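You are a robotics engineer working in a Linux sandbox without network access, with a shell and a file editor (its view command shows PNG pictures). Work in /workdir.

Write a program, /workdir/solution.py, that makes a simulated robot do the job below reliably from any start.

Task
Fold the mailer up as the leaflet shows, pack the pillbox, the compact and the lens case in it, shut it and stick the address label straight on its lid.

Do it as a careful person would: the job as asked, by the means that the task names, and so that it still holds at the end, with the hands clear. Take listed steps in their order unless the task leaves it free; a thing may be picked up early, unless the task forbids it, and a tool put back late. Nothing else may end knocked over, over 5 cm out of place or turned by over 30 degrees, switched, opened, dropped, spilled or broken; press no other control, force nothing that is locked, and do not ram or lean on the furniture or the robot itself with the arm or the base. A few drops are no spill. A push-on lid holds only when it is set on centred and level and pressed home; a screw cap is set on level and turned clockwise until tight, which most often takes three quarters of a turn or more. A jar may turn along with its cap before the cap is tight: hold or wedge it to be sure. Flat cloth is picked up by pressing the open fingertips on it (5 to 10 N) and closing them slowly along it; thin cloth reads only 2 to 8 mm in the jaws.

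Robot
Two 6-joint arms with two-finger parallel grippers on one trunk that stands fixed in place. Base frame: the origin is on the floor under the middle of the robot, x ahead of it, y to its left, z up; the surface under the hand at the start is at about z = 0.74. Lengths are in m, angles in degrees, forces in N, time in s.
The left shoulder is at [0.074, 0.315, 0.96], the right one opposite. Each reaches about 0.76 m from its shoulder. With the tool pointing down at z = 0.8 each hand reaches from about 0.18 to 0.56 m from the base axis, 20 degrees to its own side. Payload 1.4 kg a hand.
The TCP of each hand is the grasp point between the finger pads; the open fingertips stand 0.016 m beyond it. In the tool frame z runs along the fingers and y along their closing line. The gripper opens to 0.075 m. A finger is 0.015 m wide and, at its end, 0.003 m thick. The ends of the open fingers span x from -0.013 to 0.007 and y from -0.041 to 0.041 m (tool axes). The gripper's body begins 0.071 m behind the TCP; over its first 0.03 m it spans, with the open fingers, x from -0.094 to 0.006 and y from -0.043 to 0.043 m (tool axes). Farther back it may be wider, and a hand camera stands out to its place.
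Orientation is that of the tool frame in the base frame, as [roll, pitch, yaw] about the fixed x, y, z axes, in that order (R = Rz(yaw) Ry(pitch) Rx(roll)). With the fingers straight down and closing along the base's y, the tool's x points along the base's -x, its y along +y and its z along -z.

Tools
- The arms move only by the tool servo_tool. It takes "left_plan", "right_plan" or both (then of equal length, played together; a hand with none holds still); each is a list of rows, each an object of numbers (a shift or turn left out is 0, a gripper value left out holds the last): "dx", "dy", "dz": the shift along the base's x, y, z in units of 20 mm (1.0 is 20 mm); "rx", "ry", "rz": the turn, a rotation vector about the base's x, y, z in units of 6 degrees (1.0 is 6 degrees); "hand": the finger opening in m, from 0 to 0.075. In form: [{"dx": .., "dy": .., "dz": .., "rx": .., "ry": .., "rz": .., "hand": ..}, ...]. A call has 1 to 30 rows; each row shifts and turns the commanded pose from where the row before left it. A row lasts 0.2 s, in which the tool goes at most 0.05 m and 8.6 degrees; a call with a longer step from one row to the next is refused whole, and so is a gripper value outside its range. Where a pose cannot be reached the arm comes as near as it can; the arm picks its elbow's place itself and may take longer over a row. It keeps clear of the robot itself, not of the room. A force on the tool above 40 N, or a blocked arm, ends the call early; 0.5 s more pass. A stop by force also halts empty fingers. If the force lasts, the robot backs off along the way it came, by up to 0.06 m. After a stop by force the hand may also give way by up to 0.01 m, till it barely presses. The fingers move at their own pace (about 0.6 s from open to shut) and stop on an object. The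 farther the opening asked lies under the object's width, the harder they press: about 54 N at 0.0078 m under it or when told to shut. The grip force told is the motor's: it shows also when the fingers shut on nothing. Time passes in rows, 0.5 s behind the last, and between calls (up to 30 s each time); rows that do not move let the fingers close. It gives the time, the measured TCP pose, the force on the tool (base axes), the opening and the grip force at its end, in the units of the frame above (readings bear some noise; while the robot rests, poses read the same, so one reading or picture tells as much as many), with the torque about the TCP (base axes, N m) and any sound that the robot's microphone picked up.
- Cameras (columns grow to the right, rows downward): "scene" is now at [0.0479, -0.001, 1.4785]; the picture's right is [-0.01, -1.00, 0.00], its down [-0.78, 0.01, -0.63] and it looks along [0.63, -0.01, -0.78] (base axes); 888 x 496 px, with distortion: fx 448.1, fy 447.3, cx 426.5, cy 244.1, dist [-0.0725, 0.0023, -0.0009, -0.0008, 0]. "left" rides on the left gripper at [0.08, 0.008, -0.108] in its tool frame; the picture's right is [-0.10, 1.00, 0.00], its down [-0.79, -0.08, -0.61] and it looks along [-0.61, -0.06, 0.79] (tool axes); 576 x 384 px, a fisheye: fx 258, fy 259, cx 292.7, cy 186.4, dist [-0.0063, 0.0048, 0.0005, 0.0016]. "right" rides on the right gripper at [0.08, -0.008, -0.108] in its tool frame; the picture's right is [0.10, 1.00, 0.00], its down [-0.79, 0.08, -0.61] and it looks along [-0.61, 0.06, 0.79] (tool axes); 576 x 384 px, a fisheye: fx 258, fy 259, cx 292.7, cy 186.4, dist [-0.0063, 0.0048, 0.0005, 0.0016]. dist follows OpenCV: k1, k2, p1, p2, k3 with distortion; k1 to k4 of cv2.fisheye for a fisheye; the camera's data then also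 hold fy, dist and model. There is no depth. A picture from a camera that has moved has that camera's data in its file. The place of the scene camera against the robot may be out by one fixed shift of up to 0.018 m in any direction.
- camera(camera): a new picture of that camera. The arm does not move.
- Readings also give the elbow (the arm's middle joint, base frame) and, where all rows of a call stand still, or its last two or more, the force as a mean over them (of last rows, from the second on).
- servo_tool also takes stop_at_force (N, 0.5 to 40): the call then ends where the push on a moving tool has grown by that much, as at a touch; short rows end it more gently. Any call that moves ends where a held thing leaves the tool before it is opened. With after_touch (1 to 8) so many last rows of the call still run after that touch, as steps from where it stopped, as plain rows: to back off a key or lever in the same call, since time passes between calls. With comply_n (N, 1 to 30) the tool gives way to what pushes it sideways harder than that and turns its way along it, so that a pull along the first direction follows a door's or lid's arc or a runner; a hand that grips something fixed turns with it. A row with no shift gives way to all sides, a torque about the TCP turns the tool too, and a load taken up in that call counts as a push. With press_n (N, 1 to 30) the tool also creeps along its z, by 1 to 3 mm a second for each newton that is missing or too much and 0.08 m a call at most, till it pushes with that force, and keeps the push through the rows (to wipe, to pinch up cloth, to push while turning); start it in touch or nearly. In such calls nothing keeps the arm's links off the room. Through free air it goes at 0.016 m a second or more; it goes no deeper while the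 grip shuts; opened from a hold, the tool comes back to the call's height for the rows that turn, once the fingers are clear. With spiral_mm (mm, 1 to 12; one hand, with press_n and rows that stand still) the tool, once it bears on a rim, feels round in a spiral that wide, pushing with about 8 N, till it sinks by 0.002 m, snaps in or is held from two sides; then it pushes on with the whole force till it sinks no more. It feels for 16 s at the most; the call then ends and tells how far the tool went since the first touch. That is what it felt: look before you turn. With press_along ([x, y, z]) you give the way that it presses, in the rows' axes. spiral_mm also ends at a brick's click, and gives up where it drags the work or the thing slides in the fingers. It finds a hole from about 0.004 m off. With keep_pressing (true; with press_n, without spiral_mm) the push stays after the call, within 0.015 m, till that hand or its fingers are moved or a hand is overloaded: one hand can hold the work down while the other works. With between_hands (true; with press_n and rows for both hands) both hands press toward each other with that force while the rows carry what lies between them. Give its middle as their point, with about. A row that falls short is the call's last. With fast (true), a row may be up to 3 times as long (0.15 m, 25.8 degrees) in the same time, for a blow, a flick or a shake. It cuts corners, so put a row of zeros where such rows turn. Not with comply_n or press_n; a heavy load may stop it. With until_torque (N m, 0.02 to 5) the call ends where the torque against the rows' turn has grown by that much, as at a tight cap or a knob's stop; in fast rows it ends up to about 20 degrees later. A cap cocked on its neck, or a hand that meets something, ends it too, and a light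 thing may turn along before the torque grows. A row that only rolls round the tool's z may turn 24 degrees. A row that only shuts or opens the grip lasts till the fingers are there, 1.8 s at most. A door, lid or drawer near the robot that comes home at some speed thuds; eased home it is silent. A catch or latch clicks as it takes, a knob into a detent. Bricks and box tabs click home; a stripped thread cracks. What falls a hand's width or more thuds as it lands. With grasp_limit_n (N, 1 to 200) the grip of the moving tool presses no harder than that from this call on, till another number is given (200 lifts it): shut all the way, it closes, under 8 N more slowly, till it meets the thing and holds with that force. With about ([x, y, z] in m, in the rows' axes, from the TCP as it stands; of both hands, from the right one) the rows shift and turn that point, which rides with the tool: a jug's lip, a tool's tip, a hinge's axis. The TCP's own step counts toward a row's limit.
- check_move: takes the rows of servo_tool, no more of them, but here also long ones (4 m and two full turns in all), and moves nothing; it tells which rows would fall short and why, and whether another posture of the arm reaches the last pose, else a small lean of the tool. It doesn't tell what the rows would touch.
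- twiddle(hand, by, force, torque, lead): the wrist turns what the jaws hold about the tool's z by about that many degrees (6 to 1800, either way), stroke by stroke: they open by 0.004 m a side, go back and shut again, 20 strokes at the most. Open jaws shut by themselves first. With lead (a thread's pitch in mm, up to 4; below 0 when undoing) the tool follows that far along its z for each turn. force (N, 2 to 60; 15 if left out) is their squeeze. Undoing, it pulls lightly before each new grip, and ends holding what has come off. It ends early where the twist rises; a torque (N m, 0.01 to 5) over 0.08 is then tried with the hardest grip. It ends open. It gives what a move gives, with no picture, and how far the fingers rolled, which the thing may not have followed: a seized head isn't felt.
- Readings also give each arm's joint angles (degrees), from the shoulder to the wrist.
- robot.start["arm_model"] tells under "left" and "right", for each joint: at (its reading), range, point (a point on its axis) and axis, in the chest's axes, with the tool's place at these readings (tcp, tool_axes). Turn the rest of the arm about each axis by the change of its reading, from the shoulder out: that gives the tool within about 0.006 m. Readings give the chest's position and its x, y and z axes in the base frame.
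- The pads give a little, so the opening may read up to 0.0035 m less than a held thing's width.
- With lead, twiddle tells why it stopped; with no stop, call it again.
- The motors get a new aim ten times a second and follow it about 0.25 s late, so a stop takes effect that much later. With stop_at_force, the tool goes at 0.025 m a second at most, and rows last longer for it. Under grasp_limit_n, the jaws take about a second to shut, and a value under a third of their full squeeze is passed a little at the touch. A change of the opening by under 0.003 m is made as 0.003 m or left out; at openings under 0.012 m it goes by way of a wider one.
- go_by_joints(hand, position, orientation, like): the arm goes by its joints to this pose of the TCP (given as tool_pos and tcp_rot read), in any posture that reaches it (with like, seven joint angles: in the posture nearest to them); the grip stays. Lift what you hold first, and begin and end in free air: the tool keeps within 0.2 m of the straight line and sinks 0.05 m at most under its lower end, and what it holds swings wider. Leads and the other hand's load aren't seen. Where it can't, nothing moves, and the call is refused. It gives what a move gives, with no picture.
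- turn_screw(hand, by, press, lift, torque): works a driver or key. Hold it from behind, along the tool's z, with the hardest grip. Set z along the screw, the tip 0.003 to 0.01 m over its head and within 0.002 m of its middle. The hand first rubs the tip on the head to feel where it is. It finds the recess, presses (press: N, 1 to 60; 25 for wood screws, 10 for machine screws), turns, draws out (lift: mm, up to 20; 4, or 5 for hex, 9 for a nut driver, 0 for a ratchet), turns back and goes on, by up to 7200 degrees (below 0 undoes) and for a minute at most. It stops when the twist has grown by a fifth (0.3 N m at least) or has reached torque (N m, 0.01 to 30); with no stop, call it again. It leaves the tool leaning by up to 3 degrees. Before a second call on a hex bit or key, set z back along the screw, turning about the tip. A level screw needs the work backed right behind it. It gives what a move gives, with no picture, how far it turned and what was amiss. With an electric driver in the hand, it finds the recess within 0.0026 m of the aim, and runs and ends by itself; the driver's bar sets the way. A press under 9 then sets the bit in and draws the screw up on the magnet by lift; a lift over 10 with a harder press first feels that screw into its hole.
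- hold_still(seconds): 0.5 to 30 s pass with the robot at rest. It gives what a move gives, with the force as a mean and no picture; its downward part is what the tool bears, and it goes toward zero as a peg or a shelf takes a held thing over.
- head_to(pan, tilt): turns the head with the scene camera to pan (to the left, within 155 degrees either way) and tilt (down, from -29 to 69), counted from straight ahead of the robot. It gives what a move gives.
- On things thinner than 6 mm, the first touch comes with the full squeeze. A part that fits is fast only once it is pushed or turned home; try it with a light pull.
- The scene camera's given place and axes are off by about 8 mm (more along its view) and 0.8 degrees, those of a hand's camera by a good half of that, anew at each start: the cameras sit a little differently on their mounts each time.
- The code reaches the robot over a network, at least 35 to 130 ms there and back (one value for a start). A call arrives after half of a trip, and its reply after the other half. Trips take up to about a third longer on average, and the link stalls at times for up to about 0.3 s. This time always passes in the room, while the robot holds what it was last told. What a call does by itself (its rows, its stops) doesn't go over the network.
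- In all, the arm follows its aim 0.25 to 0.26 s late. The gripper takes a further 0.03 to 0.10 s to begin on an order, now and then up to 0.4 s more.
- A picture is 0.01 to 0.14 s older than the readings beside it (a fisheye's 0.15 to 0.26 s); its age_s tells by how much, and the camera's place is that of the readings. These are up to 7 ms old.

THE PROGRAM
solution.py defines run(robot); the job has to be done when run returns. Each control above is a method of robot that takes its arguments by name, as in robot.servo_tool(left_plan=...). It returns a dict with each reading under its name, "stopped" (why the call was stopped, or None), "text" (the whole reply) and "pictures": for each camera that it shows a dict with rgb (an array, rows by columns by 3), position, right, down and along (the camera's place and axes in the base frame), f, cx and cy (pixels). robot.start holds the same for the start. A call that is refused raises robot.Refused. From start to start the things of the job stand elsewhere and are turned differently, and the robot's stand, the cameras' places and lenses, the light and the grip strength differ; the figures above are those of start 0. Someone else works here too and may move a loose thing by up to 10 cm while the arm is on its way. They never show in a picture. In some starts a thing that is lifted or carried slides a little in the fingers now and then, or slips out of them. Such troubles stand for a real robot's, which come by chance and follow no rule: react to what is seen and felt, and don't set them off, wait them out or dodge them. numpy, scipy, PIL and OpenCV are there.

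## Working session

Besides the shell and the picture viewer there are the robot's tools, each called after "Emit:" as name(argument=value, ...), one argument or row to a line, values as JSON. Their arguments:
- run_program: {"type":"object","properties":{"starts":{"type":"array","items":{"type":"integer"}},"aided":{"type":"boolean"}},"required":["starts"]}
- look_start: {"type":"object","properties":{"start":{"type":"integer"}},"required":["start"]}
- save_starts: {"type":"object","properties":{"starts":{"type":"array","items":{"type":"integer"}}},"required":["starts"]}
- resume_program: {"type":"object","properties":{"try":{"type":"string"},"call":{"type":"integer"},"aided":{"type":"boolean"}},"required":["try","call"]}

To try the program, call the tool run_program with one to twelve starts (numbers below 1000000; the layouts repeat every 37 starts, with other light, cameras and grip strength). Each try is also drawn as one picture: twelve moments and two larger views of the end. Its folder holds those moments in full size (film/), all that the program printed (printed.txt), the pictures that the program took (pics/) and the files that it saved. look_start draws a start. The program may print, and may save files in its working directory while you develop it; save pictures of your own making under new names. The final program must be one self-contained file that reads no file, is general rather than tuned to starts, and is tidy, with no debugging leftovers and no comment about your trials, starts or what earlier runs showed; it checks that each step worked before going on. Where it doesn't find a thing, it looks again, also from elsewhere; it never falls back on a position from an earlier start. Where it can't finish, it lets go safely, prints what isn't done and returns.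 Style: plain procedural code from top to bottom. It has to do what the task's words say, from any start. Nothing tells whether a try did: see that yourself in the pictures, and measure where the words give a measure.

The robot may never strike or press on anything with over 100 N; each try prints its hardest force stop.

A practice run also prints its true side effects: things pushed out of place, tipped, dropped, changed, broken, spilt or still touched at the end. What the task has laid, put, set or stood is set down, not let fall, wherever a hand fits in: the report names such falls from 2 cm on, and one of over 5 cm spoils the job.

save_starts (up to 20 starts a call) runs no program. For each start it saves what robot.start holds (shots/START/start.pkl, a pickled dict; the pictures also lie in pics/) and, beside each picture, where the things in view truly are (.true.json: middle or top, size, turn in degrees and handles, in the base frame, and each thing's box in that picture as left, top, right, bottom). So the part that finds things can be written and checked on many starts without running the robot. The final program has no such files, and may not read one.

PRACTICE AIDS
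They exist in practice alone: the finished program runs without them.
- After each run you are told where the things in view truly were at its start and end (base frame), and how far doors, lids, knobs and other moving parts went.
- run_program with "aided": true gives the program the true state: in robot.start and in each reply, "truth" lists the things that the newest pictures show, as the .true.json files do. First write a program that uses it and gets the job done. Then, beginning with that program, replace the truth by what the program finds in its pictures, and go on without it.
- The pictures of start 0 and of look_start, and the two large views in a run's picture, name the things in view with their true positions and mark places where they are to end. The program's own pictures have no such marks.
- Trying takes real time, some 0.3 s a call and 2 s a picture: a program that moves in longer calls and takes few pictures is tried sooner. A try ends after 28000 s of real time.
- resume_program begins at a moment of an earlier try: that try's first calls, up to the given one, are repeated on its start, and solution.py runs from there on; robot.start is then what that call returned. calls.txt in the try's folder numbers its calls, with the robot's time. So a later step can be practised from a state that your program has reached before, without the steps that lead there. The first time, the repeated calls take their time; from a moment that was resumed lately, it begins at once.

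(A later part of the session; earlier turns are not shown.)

```bash
cd /workdir && cp dev/final_134.py solution.py && wc -l runs/136_start1225/log.txt && cut -c1-220 runs/136_start1225/log.txt | head -150
```

```text
110 runs/136_start1225/log.txt
661/0 resumed /workdir/runs/135_start1225/state_661.pkl
664/1236   pic 0 scene  | tuck=-12 lid=56 box 461 -51 10 tilt 0
664/1236 look 0 q 0.46 err [-0.   2.8] -0 lid=65(56) tuck=75(-12)
665/1239 ===== shutting the lid 03:38:20
678/1259   pic 1 left  | box 461 -46 10 tilt 0
678/1259 >> 1 round left at [-66.5  19.4 121.3] off [-2.1  0.5  2.3] rot [-0.3 -0.1 -0.5] Fz 1.1 g 0.0751 0.0 [56.0, -12.2, 92.3]
680/1262 clamped the tuck flap 0.002 53.4
681/1262 >> 2 has flap left at [-49.   21.4 133.4] off [1.7 2.5 0.7] rot [-0.  -0.1 -0. ] Fz 0.0 g 0.002 53.4 [58.2, -13.1, 92.3]
691/1281 >> 3 bent back left at [ 98.8  19.9 182.5] off [-2.7  1.1  5.1] rot [ 0.   0.1 -0.2] Fz -1.5 g 0.002 53.6 [-19.8, 41.0, 92.3]
698/1294   pic 4 scene  | tuck=7
698/1294 look 4 q 0.45 0.44 err [-0.6  3.2] 0 lid=5() tuck=6(7)
698/1294 put back [39.2 20.4] 9.25
705/1309 clamped the front wall 0.0026 54.4
712/1320   pic 5 scene  | lid=5 box 418 -66 -1 tilt 0
712/1320 look 5 q 0.46 err [0.7 2.8] 1
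722/1337 clamped the tuck flap 0.002 54.8
724/1338   pic 6 scene  | tuck=3 box 417 -68 0 tilt 0
724/1338 look 6 q 0.45 err [-0.1  3.3] -0
730/1348   pic 7 scene twisted | tuck=48 lid=60 box 428 -68 -1 tilt 32
740/1366   pic 8 left  | box 471 -69 -2 tilt 0
740/1366 >> 8 handed right at [ 46.8 -15.7 180.6] off [ 0.2 -1.7 -3.4] rot [-0.2  0.1 -0.3] Fz 1.2 g 0.0586 0.1 [36.2, 16.5, 92.2]
741/1366 look 9 q 0.16 err [-49.9   5.5] -0 lid=3(36) tuck=74(16)
742/1366 look 10 q 0.16 err [-50.1   5.4] 0 lid=3(36) tuck=74(16)
749/1379 >> 11 edge left at [-2.5 90.6 52.6] off [-4.5  3.7 -8.7] rot [ 1.   0.3 -0.1] Fz 14.4 g 0.0096 4.5 [36.0, 16.2, 92.2]
751/1380 >> 12 bend 95 right at [ 44.9 -16.  172.2] off [ 0.2 -1.9 -1.4] rot [-0.1  0.2 -0.2] Fz 1.6 g 0.0557 0.2 [39.0, 16.2, 92.2]
753/1382 >> 13 bend 112 right at [ 45.7 -14.8 157.5] off [ 1.8 -0.7 -4.5] rot [-0.1 -0.2 -0.1] Fz 3.9 g 0.0496 0.1 [43.4, 16.1, 92.2]
753/1382 sabotage 0
755/1383 >> 14 swing 2 120 right at [ 34.5 -15.6 146.5] off [ -3.6  -1.6 -11.2] rot [-1.   1.5  0.3] Fz 0.5 g 0.0336 0.1 [48.2, 15.7, 92.2]
757/1384 >> 15 swing 14 120 right at [  6.3 -21.5 136.4] off [-14.5  -7.4 -13.4] rot [-2.5  4.  -0.4] Fz 0.9 g 0.0336 0.1 [56.3, 15.7, 92.2]
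759/1386 >> 16 swing 27 120 right at [ -0.4 -21.3 126.6] off [-5.2 -7.2 -9.4] rot [-1.8  1.7 -0.3] Fz 0.7 g 0.0336 0.1 [61.1, 15.7, 92.2]
761/1387 >> 17 swing 40 121 right at [ -6.6 -18.5 118.3] off [ 0.7 -4.5 -0.7] rot [-0.7  0.1 -0.4] Fz -0.1 g 0.0336 0.2 [65.7, 16.2, 92.2]
763/1389 >> 18 swing 52 122 right at [-10.9 -14.2 111.9] off [ 6.2 -0.1  7.5] rot [ 0.7 -1.3 -0.2] Fz -1.0 g 0.0336 0.3 [70.3, 16.4, 92.2]
765/1391 >> 19 swing 62 122 right at [-21.6 -12.7  99. ] off [2.7 1.3 6.4] rot [ 0.8 -0.4 -0.1] Fz -1.5 g 0.0336 0.0 [76.4, 16.7, 92.2]
767/1392 >> 20 swing 69 120 right at [-33.7 -11.   82.1] off [-3.7  3.1 -2.5] rot [0.6 1.1 0.6] Fz 6.3 g 0.0336 0.0 [82.3, 18.0, 92.2]
769/1394 >> 21 in 72 right at [-35.7 -11.2  85.8] off [-1.   2.8  0.7] rot [ 0.1 -0.2  0.4] Fz 1.7 g 0.0365 0.1 [79.5, 18.1, 92.2]
771/1396 >> 22 in 75 right at [-37.8 -12.4  84.9] off [ 1.3  1.7 -0.5] rot [-0.2 -0.9  0.5] Fz 1.0 g 0.0426 0.0 [77.9, 17.5, 92.2]
773/1397 >> 23 in 81 right at [-47.5 -15.6  74. ] off [-0.2 -1.5 -5.7] rot [-1.  -0.6  0.3] Fz 2.3 g 0.0548 0.2 [83.8, 17.5, 92.2]
775/1398 >> 24 in 88 right at [-52.1 -16.9  62.4] off [-1.2 -2.8 -7.8] rot [-1.2 -0.   0.1] Fz 8.0 g 0.0597 0.0 [87.1, 27.4, 92.2]
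782/1421   pic 25 left  | box 508 -50 4 tilt 0
782/1421 >> 25 eased right at [-49.2 -11.2 152.1] off [1.8 2.8 4.5] rot [ 0.6 -0.2  0.1] Fz -4.4 g 0.0597 0.0 [51.0, 13.5, 92.1]
784/1426 look 26 q 0.43 0.38 err [0.6 2.7] 0 lid=38() tuck=65(14)
784/1426 TROUBLE the lid does not stay shut
785/1426   pic 27 scene trouble |
798/1443 look 28 q 0.42 err [1.  2.5] 0 lid=38() tuck=67(14)
808/1461 >> 29 over right at [-14.9 -14.3 144.5] off [ 0.4 -0.2  0.3] rot [-0.  -0.1 -0. ] Fz -2.9 g 0.0658 0.1 [53.7, 13.5, 92.1]
810/1463 >> 30 caught right at [  0.4 -15.  124.9] off [ 2.1 -0.9  1.2] rot [-0.1 -0.3 -0.2] Fz 0.2 g 0.0568 0.2 [58.4, 13.4, 92.1]
810/1463 sabotage 0
812/1464 >> 31 swing 40 121 right at [-12.9 -21.3 107.6] off [ -5.6  -7.2 -11.5] rot [-1.3  1.8 -0.6] Fz -0.9 g 0.0336 0.0 [66.6, 13.2, 92.1]
814/1466 >> 32 swing 52 122 right at [-14.5 -17.4 103.9] off [ 2.7 -3.4 -0.5] rot [-0.5  0.1 -0.6] Fz -0.5 g 0.0336 0.0 [71.3, 13.2, 92.1]
816/1467 >> 33 swing 62 122 right at [-23.5 -16.6  93.5] off [ 0.8 -2.5  0.9] rot [ 0.   0.1 -0.5] Fz -2.1 g 0.0336 0.0 [79.8, 13.2, 92.1]
818/1469 >> 34 swing 69 120 right at [-30.  -14.2  86.7] off [-0.1 -0.2  2.1] rot [ 0.4  0.3 -0.1] Fz -2.7 g 0.0336 0.1 [84.9, 13.2, 92.1]
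820/1471 >> 35 in 72 right at [-39.6 -13.1  78.8] off [-4.8  0.9 -6.3] rot [-0.6  1.2  0.5] Fz 2.5 g 0.0365 0.0 [86.6, 13.2, 92.1]
822/1473 >> 36 in 75 right at [-44.3 -15.6  76.4] off [-5.1 -1.6 -9. ] rot [-1.1  1.1 -0.2] Fz 1.7 g 0.0426 0.1 [84.7, 13.2, 92.1]
824/1474 >> 37 in 81 right at [-46.  -16.4  70.9] off [ 1.3 -2.4 -8.8] rot [-1.5 -0.7 -0.1] Fz 2.3 g 0.0554 0.2 [86.4, 13.2, 92.1]
826/1475 >> 38 in 88 right at [-47.9 -16.   67.9] off [ 3.  -2.  -2.4] rot [-1.4 -0.2 -0.1] Fz 13.0 g 0.0603 0.0 [88.0, 4.8, 92.1]
833/1498 >> 39 eased right at [-49.4 -11.4 151.1] off [1.6 2.7 3.5] rot [ 1.1 -0.1 -0. ] Fz -4.9 g 0.0606 0.1 [55.8, 8.9, 92.1]
835/1503 look 40 q 0.41 0.39 err [1.1 2.6] -0 lid=74() tuck=86(9)
835/1503 TROUBLE the lid does not stay shut
836/1503   pic 41 scene trouble |
849/1520 look 42 q 0.41 err [2.1 2.4] -1 lid=76() tuck=86(9)
861/1552   pic 43 left  | box 510 -51 4 tilt 0
861/1552 >> 43 eased right at [-50.4 -14.4 148.1] off [ 0.6 -0.3  0.5] rot [ 0.5 -0.2 -0. ] Fz -4.5 g 0.0589 0.2 [57.3, 9.1, 92.1]
863/1557 look 44 q 0.40 0.40 err [-0.6  2.6] -1 lid=74() tuck=84(9)
863/1557 TROUBLE the lid does not stay shut
864/1557   pic 45 scene trouble |
877/1574 look 46 q 0.41 err [1.4 2.5] -0 lid=75() tuck=86(9)
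889/1606   pic 47 left  | box 532 -41 3 tilt 0
889/1606 >> 47 eased right at [-52.2 -13.9 147.8] off [-1.2  0.2  0.2] rot [-0.4  0.7 -0.1] Fz -4.6 g 0.0609 0.0 [56.2, -4.6, 92.1]
891/1611 look 48 q 0.42 0.37 err [0.6 2.8] -0 lid=66() tuck=58(-5)
891/1611 TROUBLE the lid does not stay shut
892/1611   pic 49 scene trouble |
905/1628 look 50 q 0.43 err [0.6 2.6] -0 lid=66() tuck=57(-5)
916/1649 >> 51 round right at [-64.5 -20.2 117.5] off [-0.2 -1.3 -1.5] rot [-0.5  0.3 -0.1] Fz 3.3 g 0.0751 0.2 [56.1, -4.6, 92.1]
918/1652 clamped the tuck flap 0.002 53.9
919/1652 >> 52 has flap right at [-49.7 -20.3 133.8] off [ 1.  -1.5  1.1] rot [-0.1 -0.2  0.3] Fz 0.5 g 0.002 53.9 [58.4, -14.0, 92.1]
929/1671 >> 53 bent back right at [ 99.7 -20.5 181.1] off [-1.8 -1.7  3.8] rot [-0.1  0.  -0. ] Fz -0.7 g 0.0023 53.8 [-22.7, 45.2, 92.1]
936/1685 look 54 q 0.45 0.46 err [-0.4  1.7] 1 lid=-6() tuck=26()
936/1685 put back [109.4  24.9] 3.55
943/1699 clamped the front wall 0.0026 54.3
950/1711   pic 55 scene  | tuck=10 lid=1 box 421 -67 0 tilt 0
950/1711 look 55 q 0.50 err [-0.3  2.8] 0
956/1723 clamped the tuck flap 0.002 54.2
958/1725   pic 56 scene  | tuck=-7 lid=13 box 431 -68 1 tilt 0
958/1725 look 56 q 0.40 err [-0.1  3.1] -0
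964/1734   pic 57 scene twisted | tuck=48 lid=65 box 446 -67 0 tilt 38
974/1753   pic 58 left  | box 492 -67 0 tilt 0
974/1753 >> 58 handed right at [ 47.  -15.9 181.6] off [ 0.3 -1.9 -2.4] rot [-0.8 -0.  -0.2] Fz 0.6 g 0.0586 0.2 [38.3, 16.0, 91.9]
975/1753 look 59 q 0.33 err [1.9 2.6] -0 lid=9(38) tuck=75(16)
982/1762 >> 60 edge left at [-1.5 88.2 53.8] off [-3.4  1.3 -7.5] rot [ 0.7  0.2 -0.3] Fz 15.1 g 0.0099 4.5 [38.2, 15.9, 91.9]
984/1764 >> 61 bend 95 right at [ 36.6 -19.  157.2] off [ -8.   -5.  -16.4] rot [-1.7  2.7 -0.1] Fz -4.3 g 0.0557 0.1 [29.5, 13.8, 91.9]
986/1766 >> 62 bend 112 right at [ 48.2 -15.6 156. ] off [ 4.3 -1.5 -6. ] rot [-0.6 -0.  -0.1] Fz 2.1 g 0.0502 0.1 [29.5, 13.8, 91.9]
986/1766 sabotage 0
988/1767 >> 63 swing 2 120 right at [ 31.4 -16.9 146.8] off [ -6.7  -2.9 -10.9] rot [-1.   2.2 -0.3] Fz 2.0 g 0.0333 0.1 [30.1, 13.7, 91.9]
990/1768 >> 64 swing 14 120 right at [  6.2 -18.9 135.2] off [-14.7  -4.8 -14.5] rot [-2.   3.9 -0.2] Fz 1.2 g 0.0333 0.0 [45.7, 13.6, 91.9]
992/1769 >> 65 swing 27 120 right at [  1.  -19.8 125.3] off [ -3.8  -5.7 -10.7] rot [-1.5  1.3 -0.3] Fz 0.7 g 0.0333 0.0 [52.5, 13.6, 91.9]
994/1771 >> 66 swing 40 121 right at [ -1.5 -16.  120.3] off [ 5.8 -1.9  1.2] rot [-0.2 -1.4 -0.1] Fz 0.6 g 0.0333 0.1 [56.9, 13.6, 91.9]
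996/1773 >> 67 swing 52 122 right at [ -7.2 -13.3 115.8] off [10.   0.8 11.4] rot [ 0.6 -2.3 -0.4] Fz 0.1 g 0.0333 0.1 [62.2, 13.6, 91.9]
998/1774 >> 68 swing 62 122 right at [-18.8 -13.8 103.6] off [ 5.5  0.3 11.1] rot [ 0.7 -1.2  0.2] Fz -1.5 g 0.0331 0.1 [72.9, 13.6, 91.9]
1000/1776 >> 69 swing 69 120 right at [-28.8 -12.1  91. ] off [1.2 2.  6.5] rot [ 0.6 -0.3  0.2] Fz -2.5 g 0.0331 0.1 [82.1, 13.6, 91.9]
1002/1778 >> 70 in 72 right at [-47.1 -12.6  75.2] off [-12.4   1.5 -10. ] rot [-0.1  1.9  0.4] Fz 1.4 g 0.036 0.1 [87.6, 13.6, 91.9]
1004/1780 >> 71 in 75 right at [-48.6 -14.4  75.8] off [-9.4 -0.4 -9.6] rot [-0.7  1.7 -0.1] Fz -0.1 g 0.042 0.2 [84.5, 13.6, 91.9]
1006/1781 >> 72 in 81 right at [-49.6 -15.6  70. ] off [-2.3 -1.6 -9.7] rot [-0.9  0.5 -0.1] Fz 2.2 g 0.0548 0.5 [87.6, 13.2, 91.9]
1008/1782 >> 73 in 88 right at [-51.4 -15.1  68.5] off [-0.5 -1.1 -1.8] rot [-0.6  1.  -0.1] Fz 13.6 g 0.0597 0.0 [88.5, 1.9, 91.9]
1015/1805 >> 74 eased right at [-55.7 -13.8 148. ] off [-4.7  0.2  0.5] rot [0.5 0.7 0. ] Fz -5.7 g 0.06 0.1 [58.1, 9.2, 91.9]
1017/1810   pic 75 scene  | lid=56
1017/1810 look 75 q 0.47 0.41 err [-0.9  2.9] -1 lid=76(56) tuck=78(9)
1017/1810 TROUBLE the lid does not stay shut
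1018/1810   pic 76 scene trouble |
1031/1827   pic 77 scene end |
1031/1827 END 03:51:24
```

```bash
cd /workdir && cat src/shut.py
```

```text
def on_tuck(tuck=8, force=0, twist=0, lid=0):
    """The hand on the upright tuck flap, pressing the mailer down through the lid and twisting the flap."""
    F = panel('tuck', back=90, lid=lid, tuck=tuck)
    T = F @ inv(panel('tuck', back=90)) @ pose((0.0565, 0.03, 0.2015), 90, 40, 0, PADS)
    push = np.array((3 * twist, 0, -force))
    return T, None, np.r_[push, np.cross(apply(F, (0.229, 0.03, 0)) - apply(T, (0, 0, -TIP)), push) - (0, twist, 0)]


def take_tuck(hand):
    """Grip the tuck flap from the side, and hold the lid upright by it."""
    T = on_tuck(max(S['angles'].get('tuck', 0), 3), lid=S['angles']['lid'])[0]
    approach(hand, [(moved(T, -0.03, 0.15, 0.02), 0.06), moved(T, 0, 0.07, 0.015)])
    play(hand, [T])
    settle(hand, tries=2)
    play(hand, [(None, 0.012)], rest=2)
    clamp(hand, 'the tuck flap')
    play(hand, [on_tuck(force=5), on_tuck(force=10)])
    S['angles'].update(lid=0, tuck=0)
    with contextlib.suppress(Failed):
        look()


def drop_tuck(hand):
    relax(hand, 0.03)
    T = local(hand)
    play(hand, [moved(T, 0, 0.07, 0.015), moved(T, -0.05, 0.2, 0)], 0.15)


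def on_wing(wing, heading, pitch, room, force=0.0, off=0.0015):
    """One fingertip on the lid's wing, and the other behind the lid with some room. Half way round the push
    points a little outward, so that the fingertip does not slide to the crease."""
    P = apply(panel('wing', back=90, wing=wing), (0.1915, 0.117, -off))
    gap = 0.058 + room - P[0]
    push = panel('wing', back=90, wing=wing - 11 * (45 < wing < 85))[:3, 2] * force
    return pose(P, heading, pitch, 0, (-0.002, -gap / 2, 0)), gap, push


def fold_wing(hand):
    """Bend the lid's wing in and pinch it against the lid, while the other hand holds the lid by the tuck flap."""
    name, other = hand + ' wing', OTHER[hand]
    put_back()
    take_tuck(other)
    T, gap, _ = on_wing(0, 110, 36, 0.06, off=0.018)
    approach(hand, [(moved(T, -0.03, 0.07, 0.07), gap), moved(T, 0, 0.03, 0.03), T])
    DEV['show'] = [name, 'lid', 'tuck']  #dev
    for row in ((5, 110, 38, 0.04, 1.5), (30, 105, 44, 0.026, 2.5), (60, 98, 50, 0.018, 3.3), (76, 94, 53, 0.015, 3.3),
                (92, 90, 56, 0.013, 3), (112, 90, 56, 0.007, 3), (132, 90, 56, 0.003, 2), (148, 90, 56, 0, 1),
                (161, 90, 56, 0, 0)):
        key = on_wing(*row)
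        brace = None, None, key[2] * (-0.45, 0.8, 0) + (0, 0, -12)
        move(0.06, **{hand: in_base(hand, key, S['box']), other: in_base(other, brace, S['box'])})
        make_up(hand, 0.5)
        tell('wing %d' % row[0], hand, 'scene')  #dev
    stay(hand, 8)
    tell('pinched', hand, 'scene')  #dev
    DEV['show'] = None  #dev
    unload(hand)
    T = on_wing(75, 95, 52, 0.018, off=0.008)[0]
    play(hand, [on_wing(140, 90, 56, 0.006), on_wing(110, 90, 56, 0.01), (T, 0.055), moved(T, -0.02, 0.06, 0.05)], 0.08)
    drop_tuck(other)
    park('left', 'right')
    look({name: 87}, free={name: (-10, 125), 'lid': (-15, 15), 'tuck': (-20, 20)})
    if S['angles'][name] < 81:
        raise Failed('a wing does not stay in')


def over_tuck(lid, tuck, along, push=NO_PUSH, lift=0.0):
    """One fingertip on the tuck flap, along from its crease, and the other behind the lid."""
    F, G = panel('tuck', back=90, lid=lid, tuck=tuck), panel('lid', back=90, lid=lid)
    room = np.interp(tuck, (80, 112, 120), (0.018, 0.011, 0))
    P, O = apply(F, (0.229 + along, 0.018, -0.0015 - lift)), apply(G, (0.229, 0.018, -0.0015 - room))
    roll = math.radians(max(0, lid - 35))
    line = np.array((math.cos(roll), 0, math.sin(roll)))
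    T, gap = span(P, P + line * ((O - P) @ G[:3, 2] / (line @ G[:3, 2])), 90, 38)
    return T, 0.034 if lid > 5 and tuck >= 120 else gap, push


def on_lid(lid, roll, gap, force):
    """The rear fingertip on the lid, near its front edge."""
    Q, a = apply(panel('lid', back=90, lid=lid), (0.197, 0.018, -0.0015)), math.radians(roll)
    return (*span(Q - gap * np.array((math.cos(a), 0, math.sin(a))), Q, 90, 38), (0, 0, -force))


def hold_edge(hand):
    """Hold the mailer down by the outer edge of a side wall, with one fingertip on its top and one against its face."""
    T = pose((0, 0.0837, LID_TOP), 180, 12, 50, (0.002, -0.0045, 0))
    approach(hand, [(moved(T, -0.03, 0.06, 0.06), 0.009), moved(T, 0, 0.016, 0.005)])
    play(hand, [(moved(T, 0, -0.001, 0.003), None, (0, -0.5, 0)), (T, None, (0, -1, -6)), (None, None, (0, -2, -14))], 0.03)


def leave_edge(hand):
    unload(hand)
    T = local(hand)
    play(hand, [moved(T, 0, 0.012, 0.006), moved(T, -0.03, 0.09, 0.06)], 0.1)


def round_tuck(lid, aside=0.0):
    """The hand far down over the tuck flap of a slanting lid, and leaning with it as far as it well can."""
    T = on_tuck(np.clip(lid + 8, 20, 45) - lid, lid=lid)[0]
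    return T @ frame(None, (0, aside, 0.015))


def reopen():
    """Take a lid that hangs half way down by its flap, and bend it back so far that it springs to upright."""
    lid = min(S['angles']['lid'], 59)
    T = round_tuck(lid, -0.04 * math.sin(math.radians(max(lid - 30, 7))))
    way_in = [moved(T, -0.01, 0.15, 0.02), moved(T, 0, 0.07, 0.005), T]
    back = [round_tuck(a) for a in np.linspace(lid, -28, 8)]
    hand = max(SIDE, key=lambda hand: reach_margin(hand, [S['box'] @ mirror(hand, P) for P in way_in + back]))
    hold_edge(OTHER[hand])
    approach(hand, [(P, WIDE) for P in way_in[:2]])
    DEV['show'] = ['lid', 'tuck', 'left wing']  #dev
    play(hand, [T])  #dev
    tell('round', hand, hand)  #dev
    play(hand, [T, (back[0], 0.012)], 0.04, 2)
    clamp(hand, 'the tuck flap')
    tell('has flap', hand, 'scene')  #dev
    strain(hand, back, gain=0.3)
    wait(8)
    tell('bent back', hand, 'scene')  #dev
    DEV['show'] = None  #dev
    unload(hand)
    play(hand, [round_tuck(-14), round_tuck(0)])
    drop_tuck(hand)
    leave_edge(OTHER[hand])
    park('left', 'right')
    look({'lid': 0, 'tuck': 5}, {'lid': lid}, free={'lid': (-25, 70), 'tuck': (-20, 50)})
    if S['angles']['lid'] > 15:
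        raise Failed('the lid does not stay up')


def bend_tuck(hand):
    """The other hand twists the upright lid's tuck flap forward, then holds the mailer. This one takes the flap over."""
    other = OTHER[hand]
    put_back()
    take_tuck(other)
    bend = ((16, 0.15), (30, 0.17), (45, 0.14), (62, 0.12), (78, 0.12))
    strain(other, [on_tuck(tuck, 6, twist) for tuck, twist in bend], gain=0.5)
    peek('twisted')  #dev
    T, gap, _ = over_tuck(0, 78, 0.04, lift=0.012)
    approach(hand, [(moved(T, -0.03, 0.12, 0.02), gap), moved(T, 0, 0.02, 0.015), T])
    play(hand, [over_tuck(0, 80, 0.04, (0.35, 0, -2.2))], 0.03, 2)
    relax(other, 0.025)
    play(other, [local(other) @ frame(None, (0, 0, -0.06)), pose((-0.06, 0.16, 0.16), 160, 20, 35)], 0.12)
    DEV['show'] = ['lid', 'tuck', 'left wing']  #dev
    tell('handed', hand, other)  #dev
    with contextlib.suppress(Failed):
        look({'lid': 3, 'tuck': 74}, free={'lid': (-3, 10), 'tuck': (50, 85)})
    hold_edge(other)
    tell('edge', other)  #dev
    strain(hand, [over_tuck(0, 95, 0.04, (0, 0, -2.7))], 0.05, 0.4)
    tell('bend 95', hand, other)  #dev
    for force in (2.5, 3.5, 4.5, 6):
        strain(hand, [over_tuck(0, 112, 0.04, (0.15 * force, 0, -force))], 0.05, 0.4)
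        tell('bend 112', hand, other)  #dev
        if local(hand)[2, 3] < 0.167:
            break
    else:
        raise Failed('the tuck flap would not bend')


def catch_tuck(hand, lid):
    """Put the fingers over a slanting lid whose tuck flap stays bent by itself, while the other hand holds the mailer."""
    hold_edge(OTHER[hand])
    T, gap, _ = over_tuck(lid, 88, 0.036, lift=0.012)
    approach(hand, [(moved(T, -0.02, 0.12, 0.05), gap), moved(T, 0, 0.02, 0.02), T])
    DEV['show'] = ['lid', 'tuck', 'left wing']  #dev
    tell('over', hand, OTHER[hand])  #dev
    play(hand, [over_tuck(lid, 92, 0.036), over_tuck(lid, 112, 0.036, (0.5, 0, -1))], 0.04)
    tell('caught', hand, OTHER[hand])  #dev


def tuck_in(hand):
    """Keep the tuck flap bent while the lid swings down, until the flap is behind the front wall."""
    other = OTHER[hand]  #dev
    swing = ((2, 120, 0.036, (-0.5, 0, -4)), (14, 120, 0.034, (-1.8, 0, -6)), (27, 120, 0.034, (-0.8, 0, -7)),
             (40, 121, 0.035, (0.7, 0, -6)), (52, 122, 0.035, (1.6, 0, -4.5)), (62, 122, 0.033, (1.4, 0, -3.7)),
             (69, 120, 0.03, (0.7, 0, -3.2)))
    lid = S['angles']['lid']
    if 15 < lid < 51 and S['angles']['tuck'] > 65:
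        catch_tuck(hand, lid)
        swing = [(*row[:3], np.divide(row[3], 2)) for row in swing if row[0] > lid]
    else:
        if lid > 15:
            reopen()
        bend_tuck(hand)
    swing, sab = sabotage(swing)  #dev
    for row in swing:
        strain(hand, [over_tuck(*row)], 0.05, 0.4)
        tell('swing %d %d' % row[:2], hand, other)  #dev
        if sab == 3: continue  #dev
        if S['reply'][hand + '_grip_force'] > 11:
            raise Failed('the tuck flap has slipped from under the finger')
    for row in ((72, 20, 0.036, 4), (75, 6, 0.042, 5), (81, 0, 0.055, 7), (88, 0, 0.06, 10)):
        strain(hand, [on_lid(*row)], 0.05, 0.3)
        tell('in %d' % row[0], hand, other)  #dev
    DEV['show'] = None  #dev
    leave_edge(OTHER[hand])


def ease_off(hand):
    """Leave the lid so slowly that it does not spring up after the fingers."""
    T = wanted(hand)
    move(**{hand: (T, None, (0, 0, -4))})
    move(0.008, **{hand: [(up(T, 0.005), None, NO_PUSH), up(T, 0.02)]})
    lift_off(hand, 0.06)


def shut(hand='right'):
    """Tuck the lid in unless it is, and press it home until its crease has set."""
    if S['angles']['lid'] < 73:
        tuck_in(hand)
    else:
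        T, gap, _ = on_lid(S['angles']['lid'], 0, 0.06, 0)
        approach(hand, [(up(T, 0.06), gap), up(T, 0.01)])
        play(hand, [on_lid(90, 0, 0.06, 3)], 0.05)
    play(hand, [on_lid(90, 0, 0.06, 20)], 0.05, 4)
    wait(12)
    ease_off(hand)
    DEV['show'] = ['lid', 'tuck', 'left wing']  #dev
    tell('eased', hand, 'left')  #dev
    DEV['show'] = None  #dev
    park('left', 'right')
    look({'lid': 90, 'tuck': 90}, {'lid': 55, 'tuck': 42}, free={'lid': (-15, 93), 'tuck': (-20, 100)})
    if S['angles']['lid'] < 86:
        raise Failed('the lid does not stay shut')
```

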